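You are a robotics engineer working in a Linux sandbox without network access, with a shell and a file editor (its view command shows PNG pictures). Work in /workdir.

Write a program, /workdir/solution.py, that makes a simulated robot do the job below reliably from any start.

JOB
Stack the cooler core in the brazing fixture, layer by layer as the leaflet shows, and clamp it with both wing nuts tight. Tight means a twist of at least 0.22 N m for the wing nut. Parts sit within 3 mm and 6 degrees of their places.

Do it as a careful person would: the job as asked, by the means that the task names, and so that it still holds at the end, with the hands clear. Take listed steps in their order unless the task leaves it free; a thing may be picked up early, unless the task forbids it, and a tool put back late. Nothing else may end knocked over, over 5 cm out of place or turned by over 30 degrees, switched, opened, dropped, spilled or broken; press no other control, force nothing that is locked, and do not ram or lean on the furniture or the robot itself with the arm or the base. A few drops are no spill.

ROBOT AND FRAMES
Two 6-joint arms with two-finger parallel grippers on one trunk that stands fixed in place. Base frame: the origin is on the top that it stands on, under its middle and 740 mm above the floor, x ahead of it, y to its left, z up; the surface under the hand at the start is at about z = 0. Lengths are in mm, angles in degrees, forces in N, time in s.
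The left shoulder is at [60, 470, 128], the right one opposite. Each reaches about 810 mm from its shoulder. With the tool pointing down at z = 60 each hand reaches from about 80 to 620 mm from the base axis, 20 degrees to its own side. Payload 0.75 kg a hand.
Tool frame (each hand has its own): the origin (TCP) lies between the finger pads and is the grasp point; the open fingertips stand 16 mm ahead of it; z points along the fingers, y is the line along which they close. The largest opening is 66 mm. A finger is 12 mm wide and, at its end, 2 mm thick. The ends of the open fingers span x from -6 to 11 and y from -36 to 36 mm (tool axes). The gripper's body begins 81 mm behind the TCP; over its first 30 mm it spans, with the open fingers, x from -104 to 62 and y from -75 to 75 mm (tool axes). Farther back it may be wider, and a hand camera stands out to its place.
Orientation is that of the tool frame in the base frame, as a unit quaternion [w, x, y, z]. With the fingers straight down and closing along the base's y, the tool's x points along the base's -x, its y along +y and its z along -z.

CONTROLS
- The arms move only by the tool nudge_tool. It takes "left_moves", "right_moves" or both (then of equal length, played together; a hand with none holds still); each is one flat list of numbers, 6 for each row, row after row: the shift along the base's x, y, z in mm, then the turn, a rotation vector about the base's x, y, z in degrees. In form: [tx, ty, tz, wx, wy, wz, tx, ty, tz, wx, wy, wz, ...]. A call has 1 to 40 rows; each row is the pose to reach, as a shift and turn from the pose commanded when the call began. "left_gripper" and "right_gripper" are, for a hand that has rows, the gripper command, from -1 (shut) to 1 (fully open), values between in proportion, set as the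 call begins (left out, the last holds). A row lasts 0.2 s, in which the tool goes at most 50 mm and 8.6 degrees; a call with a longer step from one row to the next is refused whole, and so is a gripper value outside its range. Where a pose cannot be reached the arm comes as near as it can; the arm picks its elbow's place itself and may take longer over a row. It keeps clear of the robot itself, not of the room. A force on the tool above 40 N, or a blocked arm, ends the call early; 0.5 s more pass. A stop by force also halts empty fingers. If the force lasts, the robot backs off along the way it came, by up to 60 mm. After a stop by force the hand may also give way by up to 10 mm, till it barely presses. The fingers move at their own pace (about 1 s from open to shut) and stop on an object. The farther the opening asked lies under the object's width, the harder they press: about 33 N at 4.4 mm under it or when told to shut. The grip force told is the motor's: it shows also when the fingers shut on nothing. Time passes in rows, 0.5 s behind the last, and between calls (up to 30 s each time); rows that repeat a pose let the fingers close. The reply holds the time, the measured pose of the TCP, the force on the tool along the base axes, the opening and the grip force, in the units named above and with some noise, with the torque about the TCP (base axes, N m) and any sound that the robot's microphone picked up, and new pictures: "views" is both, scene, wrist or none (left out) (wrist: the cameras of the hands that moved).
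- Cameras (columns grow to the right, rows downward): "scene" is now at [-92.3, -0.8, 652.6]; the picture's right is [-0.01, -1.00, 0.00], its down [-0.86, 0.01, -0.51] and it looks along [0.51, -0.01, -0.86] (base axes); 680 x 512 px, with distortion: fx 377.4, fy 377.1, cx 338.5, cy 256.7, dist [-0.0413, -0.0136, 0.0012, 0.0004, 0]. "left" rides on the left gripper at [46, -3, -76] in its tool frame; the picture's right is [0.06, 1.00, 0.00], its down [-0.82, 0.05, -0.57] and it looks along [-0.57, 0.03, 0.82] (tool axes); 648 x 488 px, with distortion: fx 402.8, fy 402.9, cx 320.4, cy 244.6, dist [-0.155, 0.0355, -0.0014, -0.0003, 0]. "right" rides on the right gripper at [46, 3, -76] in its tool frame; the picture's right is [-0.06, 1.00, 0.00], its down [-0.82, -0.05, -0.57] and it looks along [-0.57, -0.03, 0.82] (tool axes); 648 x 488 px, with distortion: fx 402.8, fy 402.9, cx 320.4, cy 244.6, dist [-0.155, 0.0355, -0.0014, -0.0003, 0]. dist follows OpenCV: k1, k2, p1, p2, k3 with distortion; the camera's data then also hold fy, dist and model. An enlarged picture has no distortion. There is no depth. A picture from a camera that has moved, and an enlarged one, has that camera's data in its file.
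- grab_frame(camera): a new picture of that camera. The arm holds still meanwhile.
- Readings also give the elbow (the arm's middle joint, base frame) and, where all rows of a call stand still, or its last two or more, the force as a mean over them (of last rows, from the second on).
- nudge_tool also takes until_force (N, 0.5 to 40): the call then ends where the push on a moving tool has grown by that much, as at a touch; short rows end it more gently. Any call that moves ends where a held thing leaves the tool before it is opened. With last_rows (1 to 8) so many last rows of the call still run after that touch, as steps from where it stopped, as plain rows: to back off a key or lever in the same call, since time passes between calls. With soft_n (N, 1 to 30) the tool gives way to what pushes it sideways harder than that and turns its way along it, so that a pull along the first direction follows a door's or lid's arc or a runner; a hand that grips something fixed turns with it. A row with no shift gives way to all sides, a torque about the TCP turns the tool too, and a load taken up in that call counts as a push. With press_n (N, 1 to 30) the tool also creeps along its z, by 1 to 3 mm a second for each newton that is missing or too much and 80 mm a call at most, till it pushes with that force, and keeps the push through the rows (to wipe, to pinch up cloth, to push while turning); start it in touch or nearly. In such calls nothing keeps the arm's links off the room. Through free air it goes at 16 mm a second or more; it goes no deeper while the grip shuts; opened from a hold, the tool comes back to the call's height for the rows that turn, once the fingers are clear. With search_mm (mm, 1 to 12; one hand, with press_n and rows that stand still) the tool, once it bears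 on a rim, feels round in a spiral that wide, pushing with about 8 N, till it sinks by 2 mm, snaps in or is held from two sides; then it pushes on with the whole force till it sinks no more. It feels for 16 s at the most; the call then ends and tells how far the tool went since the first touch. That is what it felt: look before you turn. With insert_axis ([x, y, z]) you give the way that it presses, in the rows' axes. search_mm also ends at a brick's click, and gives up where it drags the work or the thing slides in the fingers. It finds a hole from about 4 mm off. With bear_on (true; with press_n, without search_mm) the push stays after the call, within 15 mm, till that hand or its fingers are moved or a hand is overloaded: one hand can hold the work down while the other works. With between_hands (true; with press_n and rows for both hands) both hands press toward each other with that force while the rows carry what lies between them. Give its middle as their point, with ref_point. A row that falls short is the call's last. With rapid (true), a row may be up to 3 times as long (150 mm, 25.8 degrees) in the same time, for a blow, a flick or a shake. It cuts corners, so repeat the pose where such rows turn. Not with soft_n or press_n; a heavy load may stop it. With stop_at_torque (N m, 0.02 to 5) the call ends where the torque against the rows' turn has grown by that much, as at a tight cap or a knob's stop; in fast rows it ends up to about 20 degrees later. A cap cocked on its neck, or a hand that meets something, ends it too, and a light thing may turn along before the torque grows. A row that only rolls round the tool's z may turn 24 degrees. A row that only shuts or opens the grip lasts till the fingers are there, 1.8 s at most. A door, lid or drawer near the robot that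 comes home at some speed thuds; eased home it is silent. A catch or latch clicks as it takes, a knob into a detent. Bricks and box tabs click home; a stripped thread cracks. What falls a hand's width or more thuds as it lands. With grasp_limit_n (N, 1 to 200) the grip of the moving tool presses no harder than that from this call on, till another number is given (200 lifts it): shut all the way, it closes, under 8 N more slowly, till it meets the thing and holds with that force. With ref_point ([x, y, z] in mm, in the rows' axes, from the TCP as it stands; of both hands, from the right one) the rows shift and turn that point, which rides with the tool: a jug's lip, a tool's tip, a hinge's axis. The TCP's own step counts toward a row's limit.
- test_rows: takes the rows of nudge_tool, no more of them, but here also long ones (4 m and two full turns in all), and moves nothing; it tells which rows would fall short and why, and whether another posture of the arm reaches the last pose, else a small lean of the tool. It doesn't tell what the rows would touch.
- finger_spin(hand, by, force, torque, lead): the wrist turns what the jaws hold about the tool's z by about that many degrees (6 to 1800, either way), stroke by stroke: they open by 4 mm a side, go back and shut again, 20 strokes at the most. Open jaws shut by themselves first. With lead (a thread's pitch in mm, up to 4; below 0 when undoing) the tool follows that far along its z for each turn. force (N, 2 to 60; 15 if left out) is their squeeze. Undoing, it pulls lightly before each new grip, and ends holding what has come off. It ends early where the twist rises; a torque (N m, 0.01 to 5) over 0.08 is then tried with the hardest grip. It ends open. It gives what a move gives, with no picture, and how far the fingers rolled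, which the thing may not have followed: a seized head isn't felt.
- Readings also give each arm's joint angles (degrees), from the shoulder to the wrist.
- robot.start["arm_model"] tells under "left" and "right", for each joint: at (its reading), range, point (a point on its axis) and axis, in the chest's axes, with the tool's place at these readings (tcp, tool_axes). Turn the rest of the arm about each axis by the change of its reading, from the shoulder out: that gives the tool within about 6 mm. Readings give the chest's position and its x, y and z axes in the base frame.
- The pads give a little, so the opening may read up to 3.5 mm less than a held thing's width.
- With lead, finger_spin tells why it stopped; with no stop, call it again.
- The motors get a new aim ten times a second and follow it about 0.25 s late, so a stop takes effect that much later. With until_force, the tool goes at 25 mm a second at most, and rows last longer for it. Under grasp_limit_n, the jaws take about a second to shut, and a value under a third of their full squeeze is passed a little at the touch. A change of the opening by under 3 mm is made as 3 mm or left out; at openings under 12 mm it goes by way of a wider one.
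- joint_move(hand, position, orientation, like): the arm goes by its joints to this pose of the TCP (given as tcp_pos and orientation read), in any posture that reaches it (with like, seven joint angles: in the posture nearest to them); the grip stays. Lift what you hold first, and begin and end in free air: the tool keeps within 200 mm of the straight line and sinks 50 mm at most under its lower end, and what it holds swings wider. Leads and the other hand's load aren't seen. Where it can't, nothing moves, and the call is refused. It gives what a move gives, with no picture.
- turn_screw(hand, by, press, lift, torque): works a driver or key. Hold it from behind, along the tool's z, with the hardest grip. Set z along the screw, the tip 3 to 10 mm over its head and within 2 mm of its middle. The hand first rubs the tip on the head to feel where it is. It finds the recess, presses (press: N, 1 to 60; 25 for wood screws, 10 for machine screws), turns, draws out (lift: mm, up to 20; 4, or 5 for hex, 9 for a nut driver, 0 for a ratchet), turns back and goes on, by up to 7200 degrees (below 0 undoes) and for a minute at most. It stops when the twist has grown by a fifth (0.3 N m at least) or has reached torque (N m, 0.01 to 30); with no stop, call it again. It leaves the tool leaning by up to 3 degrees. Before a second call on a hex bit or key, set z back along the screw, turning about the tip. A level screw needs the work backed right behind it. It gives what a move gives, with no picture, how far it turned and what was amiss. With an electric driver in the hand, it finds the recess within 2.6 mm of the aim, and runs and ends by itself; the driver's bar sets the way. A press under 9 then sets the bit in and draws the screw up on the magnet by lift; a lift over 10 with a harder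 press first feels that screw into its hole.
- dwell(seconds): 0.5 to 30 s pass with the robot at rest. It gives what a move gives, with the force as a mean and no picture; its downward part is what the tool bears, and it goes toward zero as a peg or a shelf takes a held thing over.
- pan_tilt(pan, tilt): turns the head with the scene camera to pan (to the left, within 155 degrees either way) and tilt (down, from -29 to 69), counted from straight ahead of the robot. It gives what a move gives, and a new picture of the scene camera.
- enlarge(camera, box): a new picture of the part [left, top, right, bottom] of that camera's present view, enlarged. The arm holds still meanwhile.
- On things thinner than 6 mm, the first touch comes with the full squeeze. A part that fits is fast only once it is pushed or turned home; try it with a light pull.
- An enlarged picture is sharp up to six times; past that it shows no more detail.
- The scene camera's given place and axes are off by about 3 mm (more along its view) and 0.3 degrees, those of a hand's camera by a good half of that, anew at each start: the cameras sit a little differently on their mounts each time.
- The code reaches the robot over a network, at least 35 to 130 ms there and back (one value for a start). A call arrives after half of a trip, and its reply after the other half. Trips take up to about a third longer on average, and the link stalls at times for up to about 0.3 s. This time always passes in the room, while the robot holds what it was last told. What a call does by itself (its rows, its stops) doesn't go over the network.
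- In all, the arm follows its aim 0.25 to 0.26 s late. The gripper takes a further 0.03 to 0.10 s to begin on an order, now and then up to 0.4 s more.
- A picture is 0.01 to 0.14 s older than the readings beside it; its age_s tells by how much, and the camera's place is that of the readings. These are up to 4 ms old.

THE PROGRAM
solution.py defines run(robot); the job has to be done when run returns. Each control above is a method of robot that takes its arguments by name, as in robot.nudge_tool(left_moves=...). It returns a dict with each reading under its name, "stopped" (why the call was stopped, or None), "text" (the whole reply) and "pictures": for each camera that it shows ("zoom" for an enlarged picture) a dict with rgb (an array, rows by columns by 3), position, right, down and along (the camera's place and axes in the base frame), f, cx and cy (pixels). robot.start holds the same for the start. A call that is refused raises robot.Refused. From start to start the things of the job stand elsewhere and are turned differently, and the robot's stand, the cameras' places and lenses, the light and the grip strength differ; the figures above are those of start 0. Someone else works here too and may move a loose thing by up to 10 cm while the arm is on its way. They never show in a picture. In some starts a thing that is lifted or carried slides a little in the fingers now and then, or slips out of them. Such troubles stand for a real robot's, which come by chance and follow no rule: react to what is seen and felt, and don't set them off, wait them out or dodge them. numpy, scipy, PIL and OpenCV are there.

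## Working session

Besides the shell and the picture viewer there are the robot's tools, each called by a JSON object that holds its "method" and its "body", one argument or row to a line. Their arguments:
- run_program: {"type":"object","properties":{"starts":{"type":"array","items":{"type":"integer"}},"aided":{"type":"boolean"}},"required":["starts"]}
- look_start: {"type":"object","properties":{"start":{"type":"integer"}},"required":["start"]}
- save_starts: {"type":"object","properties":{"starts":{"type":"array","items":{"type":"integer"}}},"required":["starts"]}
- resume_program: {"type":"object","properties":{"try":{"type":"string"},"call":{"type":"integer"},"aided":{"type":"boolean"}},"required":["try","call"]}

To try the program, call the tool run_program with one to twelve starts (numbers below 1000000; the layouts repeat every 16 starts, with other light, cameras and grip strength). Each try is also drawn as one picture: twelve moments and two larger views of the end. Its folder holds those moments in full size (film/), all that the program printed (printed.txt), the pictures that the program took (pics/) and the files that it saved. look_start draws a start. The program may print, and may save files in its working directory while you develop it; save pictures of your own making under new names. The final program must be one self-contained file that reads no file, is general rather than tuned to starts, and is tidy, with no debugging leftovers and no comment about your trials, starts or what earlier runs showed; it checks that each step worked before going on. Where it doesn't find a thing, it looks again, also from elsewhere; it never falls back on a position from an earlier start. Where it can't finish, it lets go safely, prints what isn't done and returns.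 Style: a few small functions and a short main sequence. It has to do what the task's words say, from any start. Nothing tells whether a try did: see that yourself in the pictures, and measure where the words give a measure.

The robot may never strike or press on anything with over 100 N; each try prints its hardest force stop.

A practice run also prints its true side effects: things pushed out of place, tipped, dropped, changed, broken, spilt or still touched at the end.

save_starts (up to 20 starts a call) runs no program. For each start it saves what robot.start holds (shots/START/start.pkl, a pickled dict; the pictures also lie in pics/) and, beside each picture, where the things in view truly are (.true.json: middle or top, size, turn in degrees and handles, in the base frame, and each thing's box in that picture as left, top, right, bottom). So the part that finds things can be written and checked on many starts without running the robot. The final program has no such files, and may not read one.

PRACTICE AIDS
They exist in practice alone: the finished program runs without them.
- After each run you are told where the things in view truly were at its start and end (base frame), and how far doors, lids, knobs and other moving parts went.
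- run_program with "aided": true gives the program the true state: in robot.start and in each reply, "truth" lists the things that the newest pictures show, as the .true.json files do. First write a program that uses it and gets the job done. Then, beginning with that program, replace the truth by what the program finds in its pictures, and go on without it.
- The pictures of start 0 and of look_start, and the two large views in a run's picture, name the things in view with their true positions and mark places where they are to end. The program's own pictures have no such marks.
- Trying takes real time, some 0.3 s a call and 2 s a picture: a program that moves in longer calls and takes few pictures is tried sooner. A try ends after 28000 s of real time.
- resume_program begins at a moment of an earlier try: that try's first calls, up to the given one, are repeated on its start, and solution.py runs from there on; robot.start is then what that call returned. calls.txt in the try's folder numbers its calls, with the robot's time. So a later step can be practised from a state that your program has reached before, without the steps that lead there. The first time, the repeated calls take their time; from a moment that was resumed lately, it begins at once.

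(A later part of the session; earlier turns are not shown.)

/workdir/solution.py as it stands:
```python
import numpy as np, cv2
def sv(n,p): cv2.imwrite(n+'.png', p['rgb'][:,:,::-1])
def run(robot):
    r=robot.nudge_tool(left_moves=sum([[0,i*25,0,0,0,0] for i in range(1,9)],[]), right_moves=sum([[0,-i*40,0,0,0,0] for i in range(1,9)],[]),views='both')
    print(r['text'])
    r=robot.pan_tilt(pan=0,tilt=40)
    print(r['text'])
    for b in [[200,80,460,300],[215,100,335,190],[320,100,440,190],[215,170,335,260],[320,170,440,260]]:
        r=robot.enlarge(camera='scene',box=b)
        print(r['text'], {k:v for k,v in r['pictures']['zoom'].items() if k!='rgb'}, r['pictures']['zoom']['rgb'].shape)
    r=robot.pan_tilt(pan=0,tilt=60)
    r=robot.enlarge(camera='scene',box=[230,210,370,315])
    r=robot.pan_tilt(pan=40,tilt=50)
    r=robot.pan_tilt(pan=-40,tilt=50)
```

View /workdir/v.png

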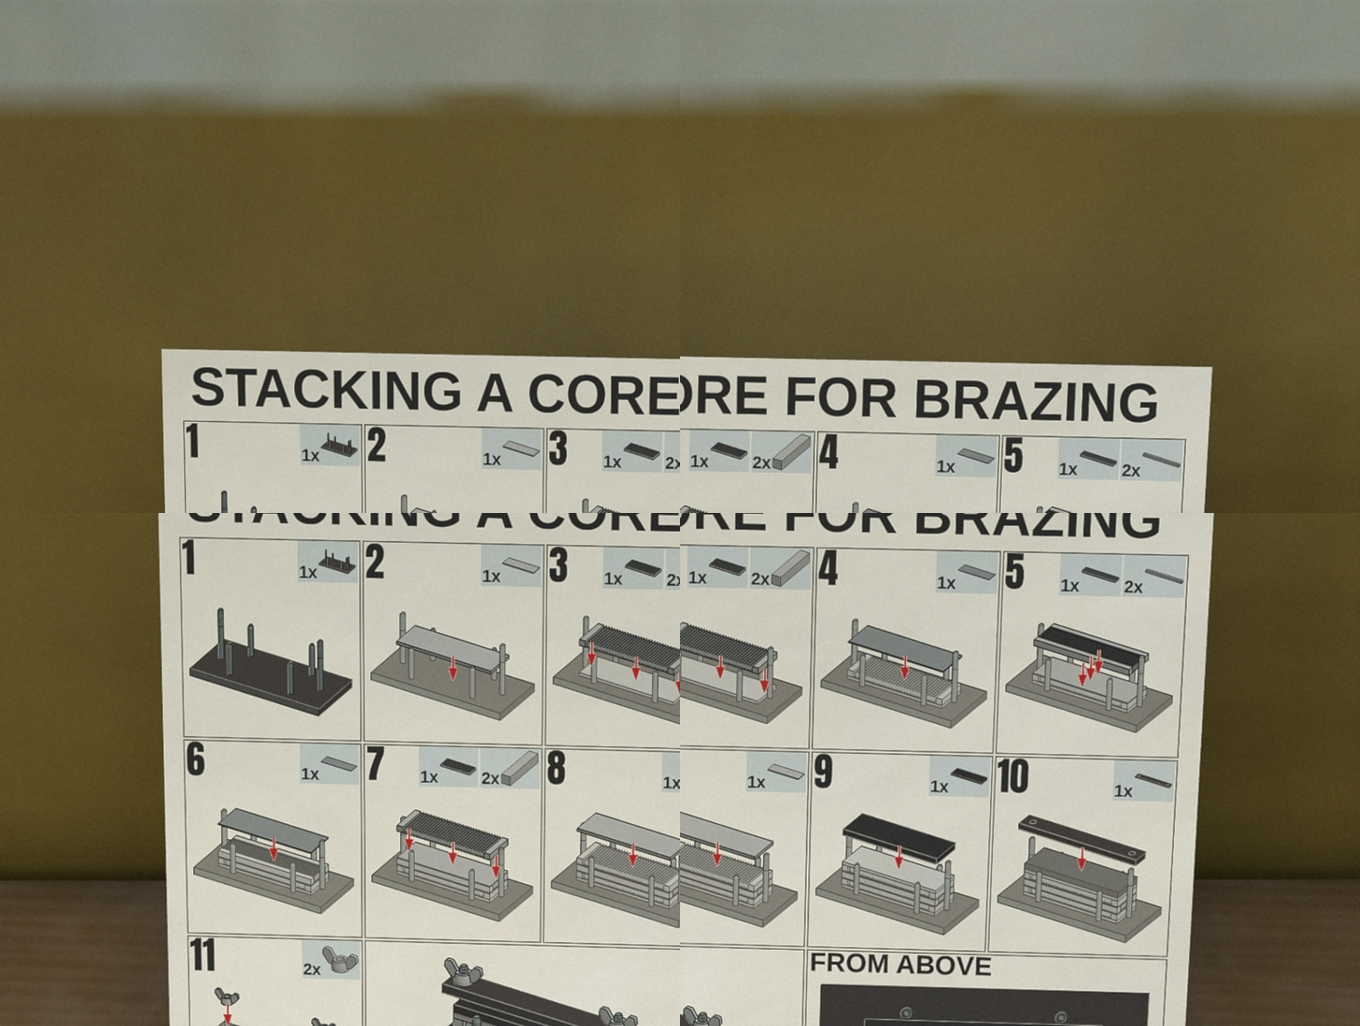

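View /workdir/runs/002_start0/pics/009_zoom.png

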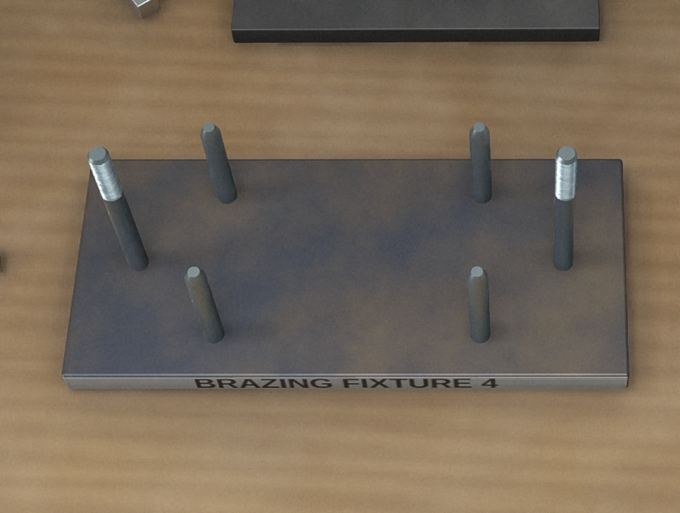

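View /workdir/m0.png

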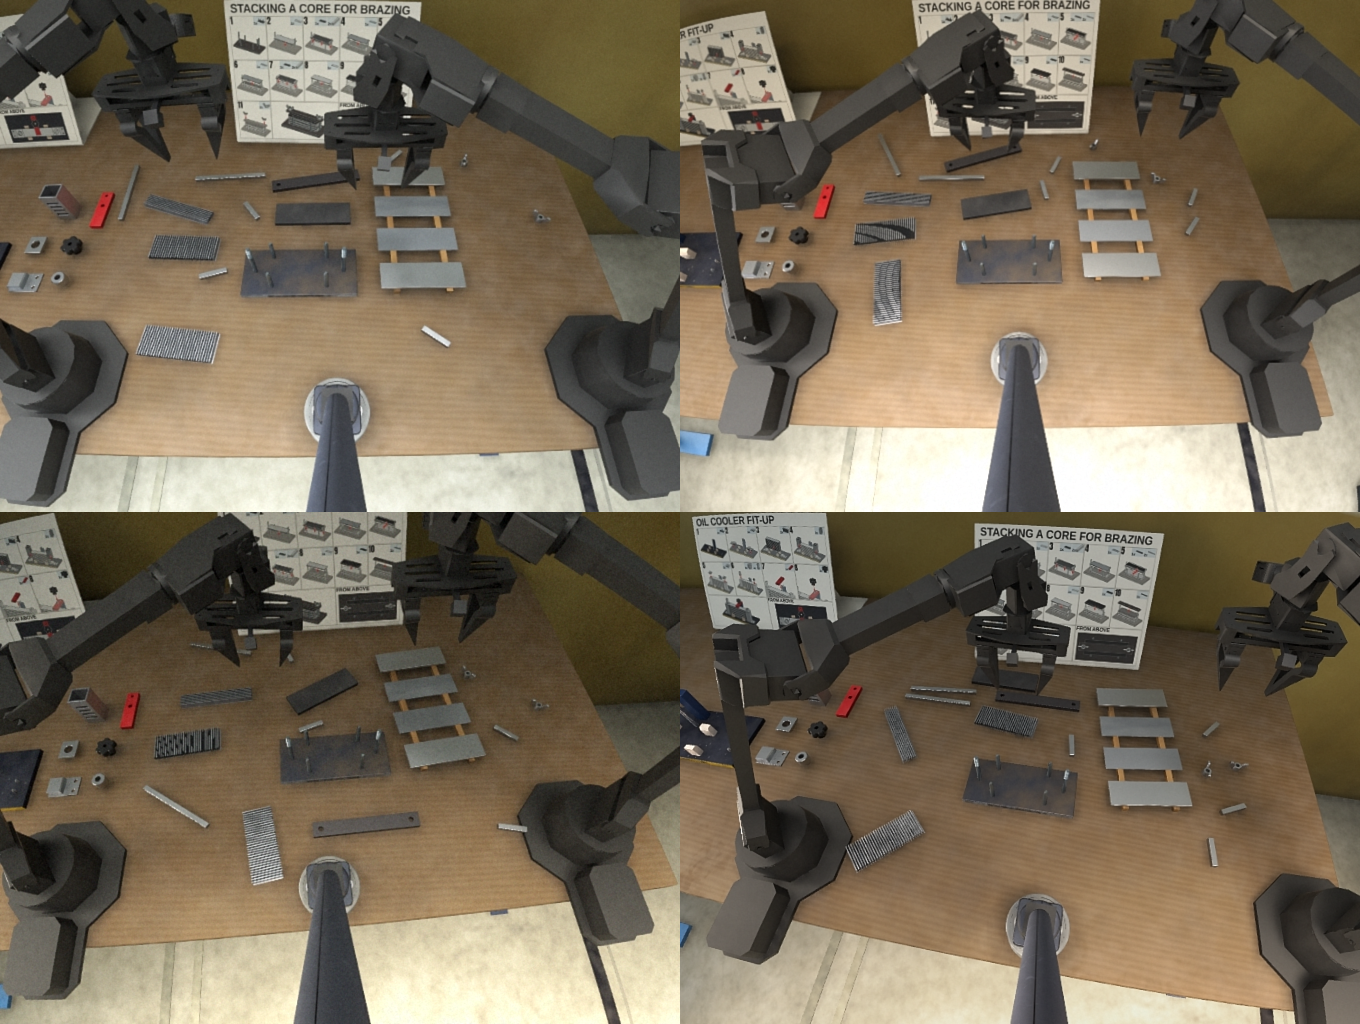

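View /workdir/m1.png

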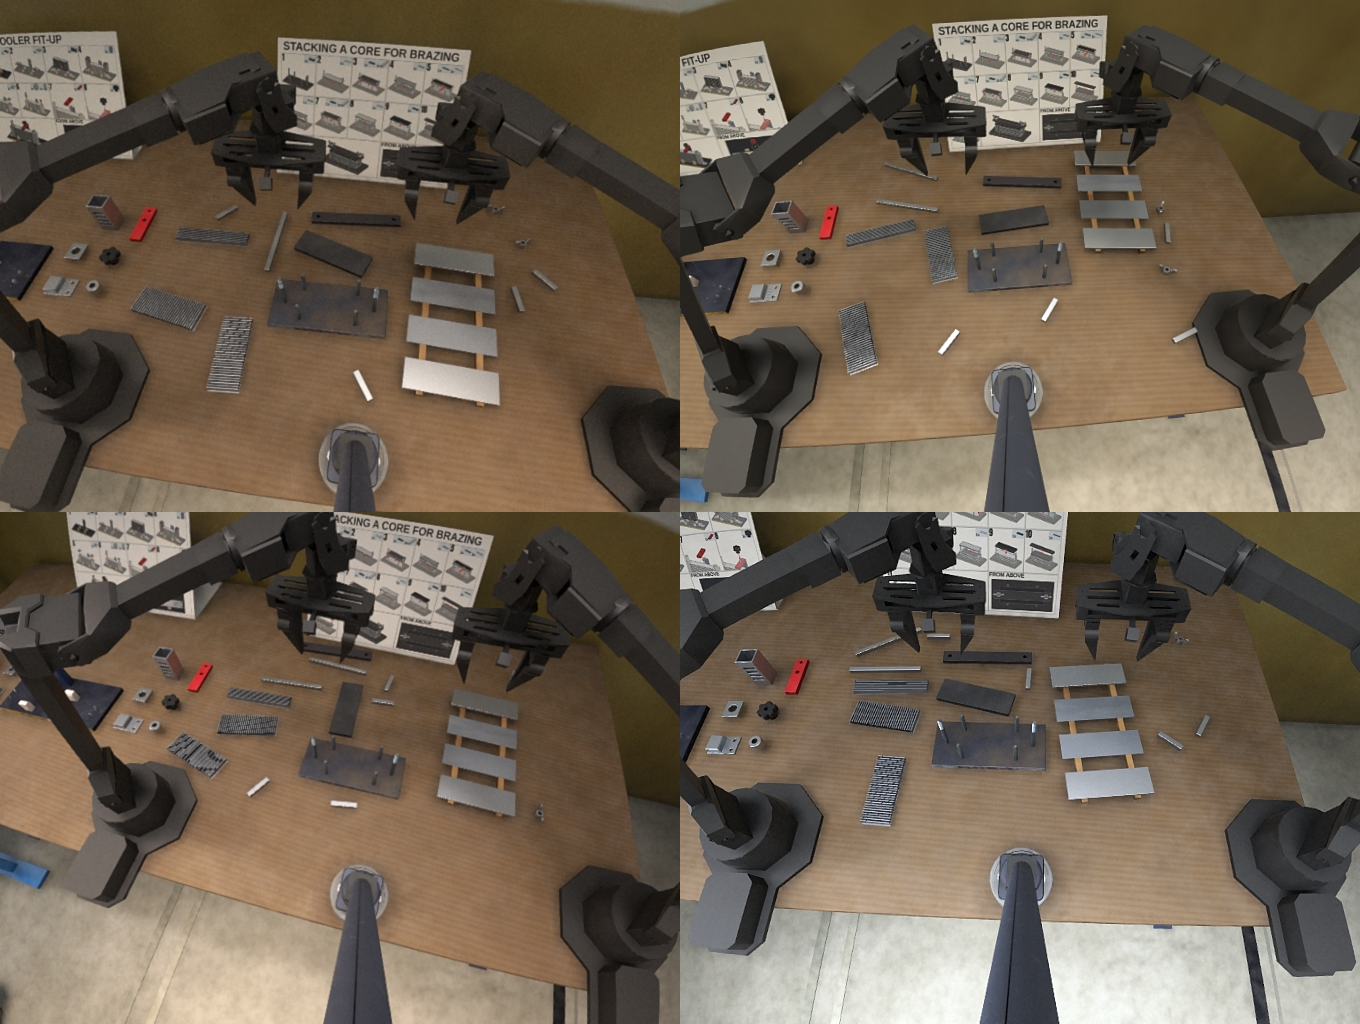

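View /workdir/m2.png

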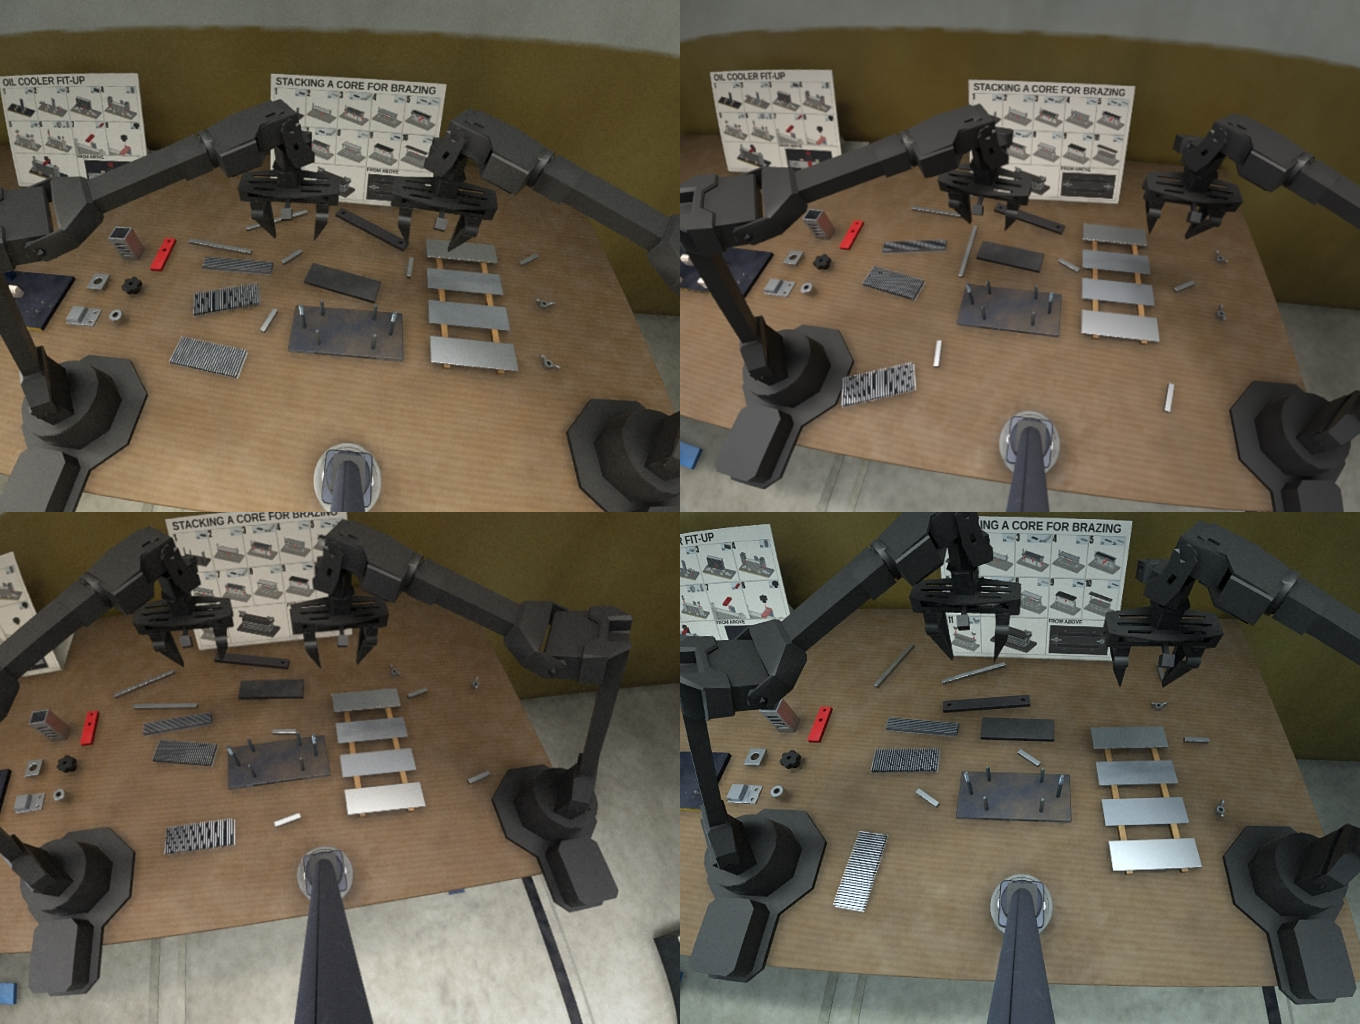

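View /workdir/m3.png

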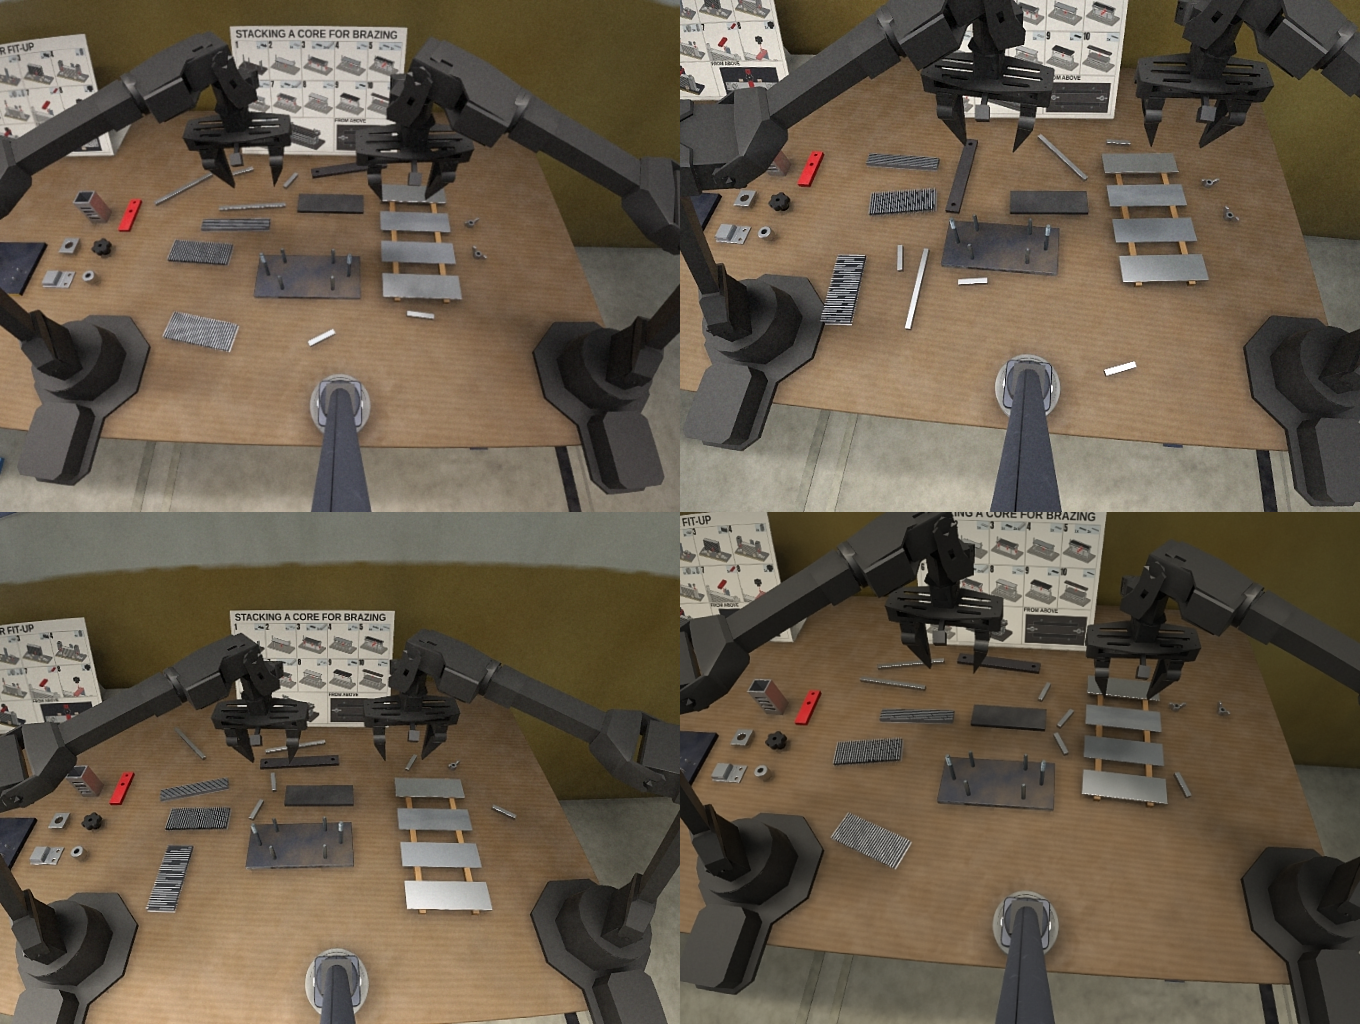

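```bash
cd /workdir; python3 - <<'E'
import json,glob,pickle
for i in range(16):
    d={}
    for f in glob.glob(f'shots/{i}/pics/*.true.json'):
        for t in json.load(open(f))['things']:
            d[(t['name'],tuple(t['centre']))]=t
    s=pickle.load(open(f'shots/{i}/start.pkl','rb'))
    print('---',i,len(d), s['left_tcp_pos'], s['right_tcp_pos'], s['head pan, tilt'], round(s['pictures']['scene']['f']), s['pictures']['scene']['position'])
    o={}
    for k in sorted(d): o.setdefault(k[0],[]).append('(%d,%d,%d)'%(k[1][0],k[1][1],d[k]['yaw']))
    print('; '.join(n.replace('thick side plate','P').replace('thin parting sheet','S')+' '+''.join(v) for n,v in o.items()))
E
```

```text
--- 0 16 [295.7, 195.9, 299.7] [282.1, -66.1, 245.2] [-0.7, 59.1] 377 [-92.3  -0.8 652.6]
graphite block (404,48,-90); long bar (474,468,2)(513,241,-87); narrow fin (423,344,-109); pressure bar (499,44,-80); short bar (128,-176,-37)(260,240,16)(414,182,-53)(570,-140,46); P (247,-165,-90)(502,-165,-90); S (332,-165,-90)(417,-165,-90); wide fin (119,282,-96)(321,310,-93); wing nut (387,-440,47)
--- 1 16 [349.0, 60.7, 211.5] [343.2, -239.0, 250.0] [-0.1, 63.3] 333 [-97.2  -0.  647.8]
graphite block (359,52,-80); long bar (438,163,-90)(519,333,-152); narrow fin (378,288,-94); pressure bar (505,88,110); short bar (297,-396,-128)(378,-417,61)(400,-62,101)(477,-94,65); P (197,-215,-90)(452,-215,-90); S (282,-215,-90)(367,-215,-90); wide fin (145,271,-171)(288,302,-83); wing nut (431,-340,50)
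--- 2 16 [343.1, 87.2, 212.1] [300.6, -187.9, 280.2] [-5.3, 62.7] 361 [-96.8  -5.9 648.5]
graphite block (436,-19,-62); long bar (181,284,-125)(592,223,-108); narrow fin (440,222,-87); pressure bar (111,-77,91); short bar (78,-349,-14)(286,-401,139)(339,13,19)(555,58,111); P (250,-256,-85)(504,-233,-85); S (335,-249,-85)(420,-241,-85); wide fin (93,117,9)(323,276,95); wing nut (454,-361,-150)
--- 3 16 [344.4, 83.1, 212.2] [337.4, -247.8, 278.7] [9.9, 58.1] 363 [-92.3  11.9 653.7]
graphite block (555,159,88); long bar (460,305,-90)(493,300,95); narrow fin (352,362,35); pressure bar (496,70,-90); short bar (183,-302,-87)(281,-352,-155)(381,-21,-84)(478,-330,-129); P (283,-185,-82)(535,-147,-82); S (367,-172,-82)(451,-159,-82); wide fin (106,304,134)(423,132,-98); wing nut (361,-308,-4)
--- 4 16 [317.1, 157.7, 236.3] [339.6, -100.0, 212.5] [6.8, 54.1] 385 [-87.6   8.6 658.8]
graphite block (390,79,-111); long bar (410,204,-2)(607,332,-151); narrow fin (406,346,91); pressure bar (490,39,-87); short bar (119,-6,-58)(320,-293,-81)(371,-355,-47)(477,335,47); P (141,-152,-94)(395,-172,-94); S (226,-159,-94)(311,-165,-94); wide fin (152,233,-177)(224,379,-101); wing nut (460,-324,-68)
--- 5 16 [343.1, 88.8, 236.7] [362.2, -209.6, 213.1] [-4.8, 59.8] 340 [-93.4  -5.6 651.8]
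graphite block (389,-29,-85); long bar (455,229,-106)(572,230,-116); narrow fin (380,284,-78); pressure bar (507,-60,-97); short bar (79,-344,-161)(106,118,52)(156,-85,54)(321,-383,76); P (310,-263,-95)(564,-285,-95); S (395,-270,-95)(479,-278,-95); wide fin (133,301,18)(311,142,-170); wing nut (224,-350,-117)
--- 6 16 [320.4, 152.5, 267.6] [332.2, -123.0, 259.7] [14.5, 61.1] 333 [-96.7  16.4 650.3]
graphite block (417,121,2); long bar (460,278,-87)(550,178,85); narrow fin (397,341,-87); pressure bar (604,197,92); short bar (163,253,60)(169,68,9)(458,39,-176)(523,34,-99); P (255,-197,-92)(510,-206,-92); S (340,-200,-92)(425,-203,-92); wide fin (205,420,72)(310,337,-78); wing nut (248,-330,-178)
--- 7 16 [326.3, 138.5, 212.5] [324.6, -141.7, 212.8] [2.0, 64.8] 372 [-99.    2.2 646.3]
graphite block (377,108,-103); long bar (446,318,92)(529,326,120); narrow fin (400,296,-88); pressure bar (487,91,-89); short bar (284,-291,142)(323,-364,-121)(429,-2,88)(547,211,2); P (183,-159,-83)(436,-130,-83); S (268,-149,-83)(352,-139,-83); wide fin (160,264,-3)(322,294,-98); wing nut (559,-355,47)
--- 8 16 [334.5, 116.8, 212.4] [335.6, -111.3, 212.9] [5.0, 50.7] 366 [-84.    6.6 663.2]
graphite block (380,39,-104); long bar (457,337,82)(556,219,117); narrow fin (407,281,-91); pressure bar (549,-18,-122); short bar (272,179,-108)(434,-110,81)(441,161,-134)(482,-388,-148); P (232,-221,-92)(487,-229,-92); S (317,-224,-92)(402,-226,-92); wide fin (184,280,83)(315,281,-73); wing nut (224,-364,-129)
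--- 9 16 [332.1, 124.1, 213.2] [355.1, -221.5, 213.4] [7.4, 52.8] 333 [-86.3   9.6 660.5]
graphite block (406,91,-98); long bar (411,198,179)(531,308,85); narrow fin (407,337,-80); pressure bar (540,60,72); short bar (112,-254,74)(141,202,-82)(370,-323,-151)(396,-53,151); P (247,-165,-90)(502,-165,-90); S (332,-165,-90)(417,-165,-90); wide fin (66,301,-68)(294,353,-100); wing nut (305,-392,-2)
--- 10 16 [381.9, 170.8, 212.7] [344.3, -81.3, 212.0] [-9.0, 63.1] 332 [-97.7  -9.8 648.1]
graphite block (468,72,-98); long bar (457,334,-99)(541,395,-69); narrow fin (400,299,-87); pressure bar (573,118,-107); short bar (122,61,-168)(155,-358,15)(335,51,172)(399,-284,-165); P (136,-142,-92)(391,-152,-92); S (221,-145,-92)(306,-149,-92); wide fin (116,239,90)(316,278,-104); wing nut (474,-243,26)
--- 11 16 [344.8, 83.1, 251.3] [306.5, -177.8, 244.7] [2.1, 60.5] 360 [-94.    2.4 650.9]
graphite block (373,20,-90); long bar (538,132,113)(562,333,157); narrow fin (374,231,-94); pressure bar (444,94,-83); short bar (200,191,147)(300,-7,144)(359,-371,180)(559,-326,-86); P (99,-237,-86)(354,-220,-86); S (184,-231,-86)(269,-225,-86); wide fin (56,289,174)(285,252,-87); wing nut (193,-382,163)
--- 12 16 [319.2, 153.7, 242.4] [272.2, -98.8, 263.1] [0.9, 58.3] 346 [-91.4   1.1 653.5]
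graphite block (463,28,89); long bar (450,218,-85)(509,402,130); narrow fin (397,250,-89); pressure bar (586,-17,102); short bar (126,37,29)(175,-158,-7)(538,133,-120)(570,261,-158); P (236,-165,-91)(491,-172,-91); S (321,-168,-91)(406,-170,-91); wide fin (135,275,80)(318,317,86); wing nut (320,-303,37)
--- 13 16 [281.3, 72.0, 269.4] [305.5, -179.1, 276.6] [5.1, 62.0] 380 [-96.    5.7 649.3]
graphite block (375,-15,-85); long bar (163,214,0)(501,-38,42); narrow fin (458,313,89); pressure bar (434,174,177); short bar (47,-151,20)(183,115,9)(220,261,103)(556,-165,-180); P (237,-236,-84)(491,-207,-84); S (322,-226,-84)(406,-217,-84); wide fin (150,351,4)(351,287,-80); wing nut (374,-386,-146)
--- 14 16 [336.4, 111.9, 212.4] [331.3, -125.0, 212.8] [-1.6, 50.1] 342 [-83.1  -2.1 664. ]
graphite block (388,31,89); long bar (547,96,101)(573,386,-137); narrow fin (415,333,-78); pressure bar (494,82,-88); short bar (328,-391,-34)(352,175,-111)(431,143,-81)(483,-202,57); P (141,-214,-93)(396,-228,-93); S (226,-219,-93)(311,-223,-93); wide fin (197,330,-2)(332,305,-90); wing nut (467,-306,-64)
--- 15 16 [329.5, 130.7, 250.4] [327.7, -134.6, 213.3] [4.0, 59.2] 378 [-92.6   4.8 652.4]
graphite block (423,62,-91); long bar (505,340,83)(571,311,-79); narrow fin (415,262,-88); pressure bar (587,100,-96); short bar (281,-290,108)(361,-51,115)(429,-60,58)(502,-13,-110); P (264,-173,-94)(519,-190,-94); S (349,-179,-94)(434,-184,-94); wide fin (128,288,70)(315,344,-82); wing nut (479,-307,94)
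```

```bash
mkdir -p /workdir/dev; cd /workdir; rm -f m?.png; cat > dev/exphead.py <<'E'
import numpy as np, cv2, pickle, time
from scipy.spatial.transform import Rotation as Rot
LOG=[]
class Rec:
    def __init__(s,robot): s.r=robot; s.start=robot.start; s.Refused=robot.Refused; s.cmd={}; s.n=0; LOG.append(('start',{},strip(robot.start),{}))
    def __getattr__(s,n):
        def f(**k):
            r=getattr(s.r,n)(**k); LOG.append((n,k,strip(r),{h:(c[0].copy(),c[1].copy()) for h,c in s.cmd.items()})); s.last=r; return r
        return f
def strip(r):
    r=dict(r)
    if 'pictures' in r: r['pictures']={c:{k:(cv2.imencode('.png',v)[1] if k=='rgb' else v) for k,v in p.items()} for c,p in r['pictures'].items()}
    return r
def dump(): pickle.dump(LOG,open('log.pkl','wb'))
def pose(r,h):
    q=r[h+'_orientation']; return np.array(r[h+'_tcp_pos'],float), Rot.from_quat([q[1],q[2],q[3],q[0]]).as_matrix()
def down(yaw,lean=0): return Rot.from_euler('z',yaw,degrees=True).as_matrix()@np.diag([-1.,1,-1])@Rot.from_euler('y',lean,degrees=True).as_matrix()
def go(rb,h,p,R,step=40,hold=0,**kw):
    p0,R0=rb.cmd[h]; p=np.array(p,float); w=Rot.from_matrix(R@R0.T).as_rotvec(degrees=True)
    n=int(max(1,np.ceil(np.linalg.norm(p-p0)/step),np.ceil(np.linalg.norm(w)/8)))
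    rows=[list((p-p0)*i/n)+list(w*i/n) for i in range(1,n+1)]; rows+=[rows[-1]]*hold
    rb.cmd[h]=(p,R)
    return rb.nudge_tool(**{h+'_moves':[float(x) for r in rows for x in r]},**kw)
def jm(rb,h,p,R,**kw):
    q=Rot.from_matrix(R).as_quat(); rb.cmd[h]=(np.array(p,float),R)
    return rb.joint_move(hand=h,position=[float(x) for x in p],orientation=[float(x) for x in (q[3],q[0],q[1],q[2])],**kw)
E
cat dev/exphead.py > solution.py; cat >> solution.py <<'E'
def run(robot):
    rb=Rec(robot)
    try:
        print(jm(rb,'left',[250,520,260],down(0))['text']); jm(rb,'right',[250,-520,260],down(0))
        rb.pan_tilt(pan=0,tilt=58)
        W,H=680,512
        for y in (130,260):
            for x in (80,255,430):
                rb.enlarge(camera='scene',box=[x,y,x+190,y+143])
        for b in ([232,222,345,307],[262,222,375,307]): rb.enlarge(camera='scene',box=b)
        rng=np.random.default_rng(0)
        for h,s,P in (('left',1,[(260,70,150,-90),(260,130,130,-90),(230,70,130,0),(300,100,130,-45),(300,100,130,-135),(260,70,130,-180),(260,70,130,-90),(260,70,130,0),(260,70,130,60),(400,200,130,0),(400,200,130,-90),(450,300,130,-90),(450,300,130,-140),(330,330,130,-90),(330,330,130,0),(180,260,130,0),(180,260,130,-60),(260,70,150,-90),(350,100,200,-20),(250,200,200,-60)]),
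                    ('right',-1,[(260,-165,120,90),(330,-165,120,90),(420,-165,120,90),(330,-165,120,0),(330,-165,120,45),(330,-165,120,135),(250,0,130,90),(250,40,130,90),(220,40,130,0),(250,20,130,140),(330,-250,130,60),(200,-200,130,20),(330,-165,200,90),(260,-165,120,90)])):
            for x,y,z,a in P:
                r=go(rb,h,[x,y,z],down(a),hold=2)
                r2=rb.grab_frame(camera=h)
                print(h,x,y,z,a,r[h+'_tcp_pos'],r[h+'_joint angles'],r[h+'_wrist_force'],r['stopped'])
            jm(rb,h,[250,520*s,260],down(0))
        print(r2['text'], r2.keys())
        h='left'
        go(rb,h,[260,70,150],down(-90),hold=2)
        for ax in range(3):
            for d in [1]*8+[-1]*16+[1]*8:
                p,R=rb.cmd[h]; p=p.copy(); p[ax]+=d*1.0
                r=go(rb,h,p,R)
                print(p,r[h+'_tcp_pos'],r[h+'_orientation'],r[h+'_joint angles'],r[h+'_wrist_force'])
    finally: dump()
E
```

```text
(no output)
```

{"method": "run_program", "body": {
  "starts": [0],
  "aided": true
}}

```text
start 0: the program ran to its end; ended at 194 s after 178 calls; force stops 0; side effects: none; picture: runs/003_start0/film.png
truly, at the start (base frame, mm): thick side plate middle [502.0, -165.0, 15.0], turned -90.0 degrees; short bar middle [570.0, -140.0, 5.0], turned 46.0 degrees; short bar middle [128.0, -176.0, 5.0], turned -37.0 degrees; wide fin middle [321.0, 310.0, 5.0], turned -93.0 degrees; thin parting sheet middle [417.0, -165.0, 13.0], turned -90.0 degrees; long bar middle [513.0, 241.0, 5.0], turned -87.0 degrees; long bar middle [474.0, 468.0, 5.0], turned 2.0 degrees; narrow fin middle [423.0, 344.0, 5.0], turned -109.0 degrees; thin parting sheet middle [332.0, -165.0, 13.0], turned -90.0 degrees; short bar middle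 [260.0, 240.0, 5.0], turned 16.0 degrees; short bar middle [414.0, 182.0, 5.0], turned -53.0 degrees; wide fin middle [119.0, 282.0, 5.0], turned -96.0 degrees; thick side plate middle [247.0, -165.0, 15.0], turned -90.0 degrees; graphite block middle [404.0, 48.0, 5.0], turned -90.0 degrees; pressure bar middle [499.0, 44.0, 5.0], turned -80.0 degrees; wing nut middle [387.0, -440.0, 10.0], turned 47.0 degrees
truly, at the end (base frame, mm): thick side plate middle [502.0, -165.0, 15.0], turned -90.0 degrees; short bar middle [570.0, -140.0, 5.0], turned 46.0 degrees; short bar middle [128.0, -176.0, 5.0], turned -37.0 degrees; wide fin middle [321.0, 310.0, 5.0], turned -93.0 degrees; thin parting sheet middle [417.0, -165.0, 13.0], turned -90.0 degrees; long bar middle [513.0, 241.0, 5.0], turned -87.0 degrees; long bar middle [474.0, 468.0, 5.0], turned 2.0 degrees; narrow fin middle [423.0, 344.0, 5.0], turned -109.0 degrees; thin parting sheet middle [332.0, -165.0, 13.0], turned -90.0 degrees; short bar middle [260.0, 240.0, 5.0], turned 16.0 degrees; short bar middle [414.0, 182.0, 5.0], turned -53.0 degrees; wide fin middle [119.0, 282.0, 5.0], turned -96.0 degrees; thick side plate middle [247.0, -165.0, 15.0], turned -90.0 degrees; graphite block middle [404.0, 48.0, 5.0], turned -90.0 degrees; pressure bar middle [499.0, 44.0, 5.0], turned -80.0 degrees; wing nut middle [387.0, -440.0, 10.0], turned 47.0 degrees
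.707, 0.707, 0.005] [63.4, 19.9, 0.0, 79.7, 0.0, 82.5, -26.6] [1.6, -5.2, 0.9]
[260.  70. 152.] [259.8, 70.9, 139.0] [-0.017, 0.707, 0.707, 0.005] [63.4, 19.8, 0.0, 80.0, 0.0, 82.2, -26.6] [3.9, -7.7, 3.1]
[260.  70. 151.] [260.0, 70.7, 138.5] [-0.016, 0.707, 0.707, 0.005] [63.4, 19.8, 0.0, 80.1, 0.0, 82.0, -26.6] [3.4, -6.2, 1.6]
[260.  70. 150.] [259.8, 70.8, 138.5] [-0.016, 0.707, 0.707, 0.005] [63.4, 19.8, 0.0, 80.2, 0.0, 81.9, -26.6] [3.1, -5.8, 2.7]
[260.  70. 149.] [259.8, 70.7, 138.0] [-0.015, 0.707, 0.707, 0.005] [63.4, 19.8, 0.0, 80.3, 0.0, 81.8, -26.6] [2.5, -5.8, 2.2]
[260.  70. 148.] [259.9, 70.6, 137.8] [-0.015, 0.707, 0.707, 0.005] [63.4, 19.8, 0.0, 80.3, 0.0, 81.7, -26.6] [2.1, -5.9, 2.6]
[260.  70. 147.] [259.9, 70.6, 137.2] [-0.014, 0.707, 0.707, 0.004] [63.4, 19.8, 0.0, 80.4, 0.0, 81.5, -26.6] [2.2, -5.8, 1.0]
[260.  70. 146.] [259.9, 70.6, 136.8] [-0.014, 0.707, 0.707, 0.004] [63.4, 19.8, 0.0, 80.5, 0.0, 81.4, -26.6] [2.1, -4.6, 2.0]
[260.  70. 145.] [259.6, 71.2, 134.4] [-0.015, 0.707, 0.707, 0.005] [63.4, 19.8, 0.0, 81.1, 0.0, 81.0, -26.6] [2.6, -5.8, 1.9]
[260.  70. 144.] [259.6, 71.2, 133.3] [-0.014, 0.707, 0.707, 0.005] [63.4, 19.7, 0.0, 81.3, 0.0, 80.7, -26.6] [2.4, -4.5, 1.5]
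[260.  70. 143.] [259.7, 71.1, 133.2] [-0.013, 0.707, 0.707, 0.004] [63.4, 19.7, 0.0, 81.3, 0.0, 80.6, -26.6] [1.9, -4.4, 1.9]
[260.  70. 142.] [260.0, 70.7, 133.1] [-0.012, 0.707, 0.707, 0.004] [63.4, 19.7, 0.0, 81.3, 0.0, 80.5, -26.6] [2.5, -5.3, 1.8]
[260.  70. 143.] [260.0, 70.8, 133.0] [-0.012, 0.706, 0.708, 0.004] [63.4, 19.7, 0.0, 81.3, 0.0, 80.5, -26.6] [1.1, -0.4, 0.2]
[260.  70. 144.] [260.0, 70.8, 133.0] [-0.012, 0.706, 0.708, 0.004] [63.4, 19.7, 0.0, 81.3, 0.0, 80.5, -26.6] [-0.4, -1.7, -0.6]
[260.  70. 145.] [260.0, 70.9, 133.0] [-0.012, 0.706, 0.708, 0.004] [63.4, 19.7, 0.0, 81.3, 0.0, 80.5, -26.6] [2.2, -1.9, -0.2]
[260.  70. 146.] [259.6, 71.6, 133.1] [-0.014, 0.707, 0.707, 0.005] [63.4, 19.7, 0.0, 81.3, 0.0, 80.7, -26.6] [-1.6, 3.5, -1.9]
[260.  70. 147.] [259.4, 72.2, 133.5] [-0.015, 0.706, 0.708, 0.005] [63.4, 19.7, 0.0, 81.3, 0.0, 80.9, -26.6] [-1.4, 0.6, -1.7]
[260.  70. 148.] [259.2, 72.4, 134.1] [-0.017, 0.706, 0.708, 0.006] [63.4, 19.7, 0.0, 81.2, 0.0, 81.1, -26.6] [-2.9, 3.2, -3.1]
[260.  70. 149.] [259.4, 72.2, 135.4] [-0.016, 0.706, 0.708, 0.005] [63.4, 19.7, 0.0, 81.0, 0.0, 81.3, -26.6] [-1.7, 2.7, -4.3]
[260.  70. 150.] [259.7, 71.7, 136.6] [-0.016, 0.706, 0.708, 0.005] [63.4, 19.7, 0.0, 80.7, 0.0, 81.6, -26.6] [-0.8, 3.9, -2.9]
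```

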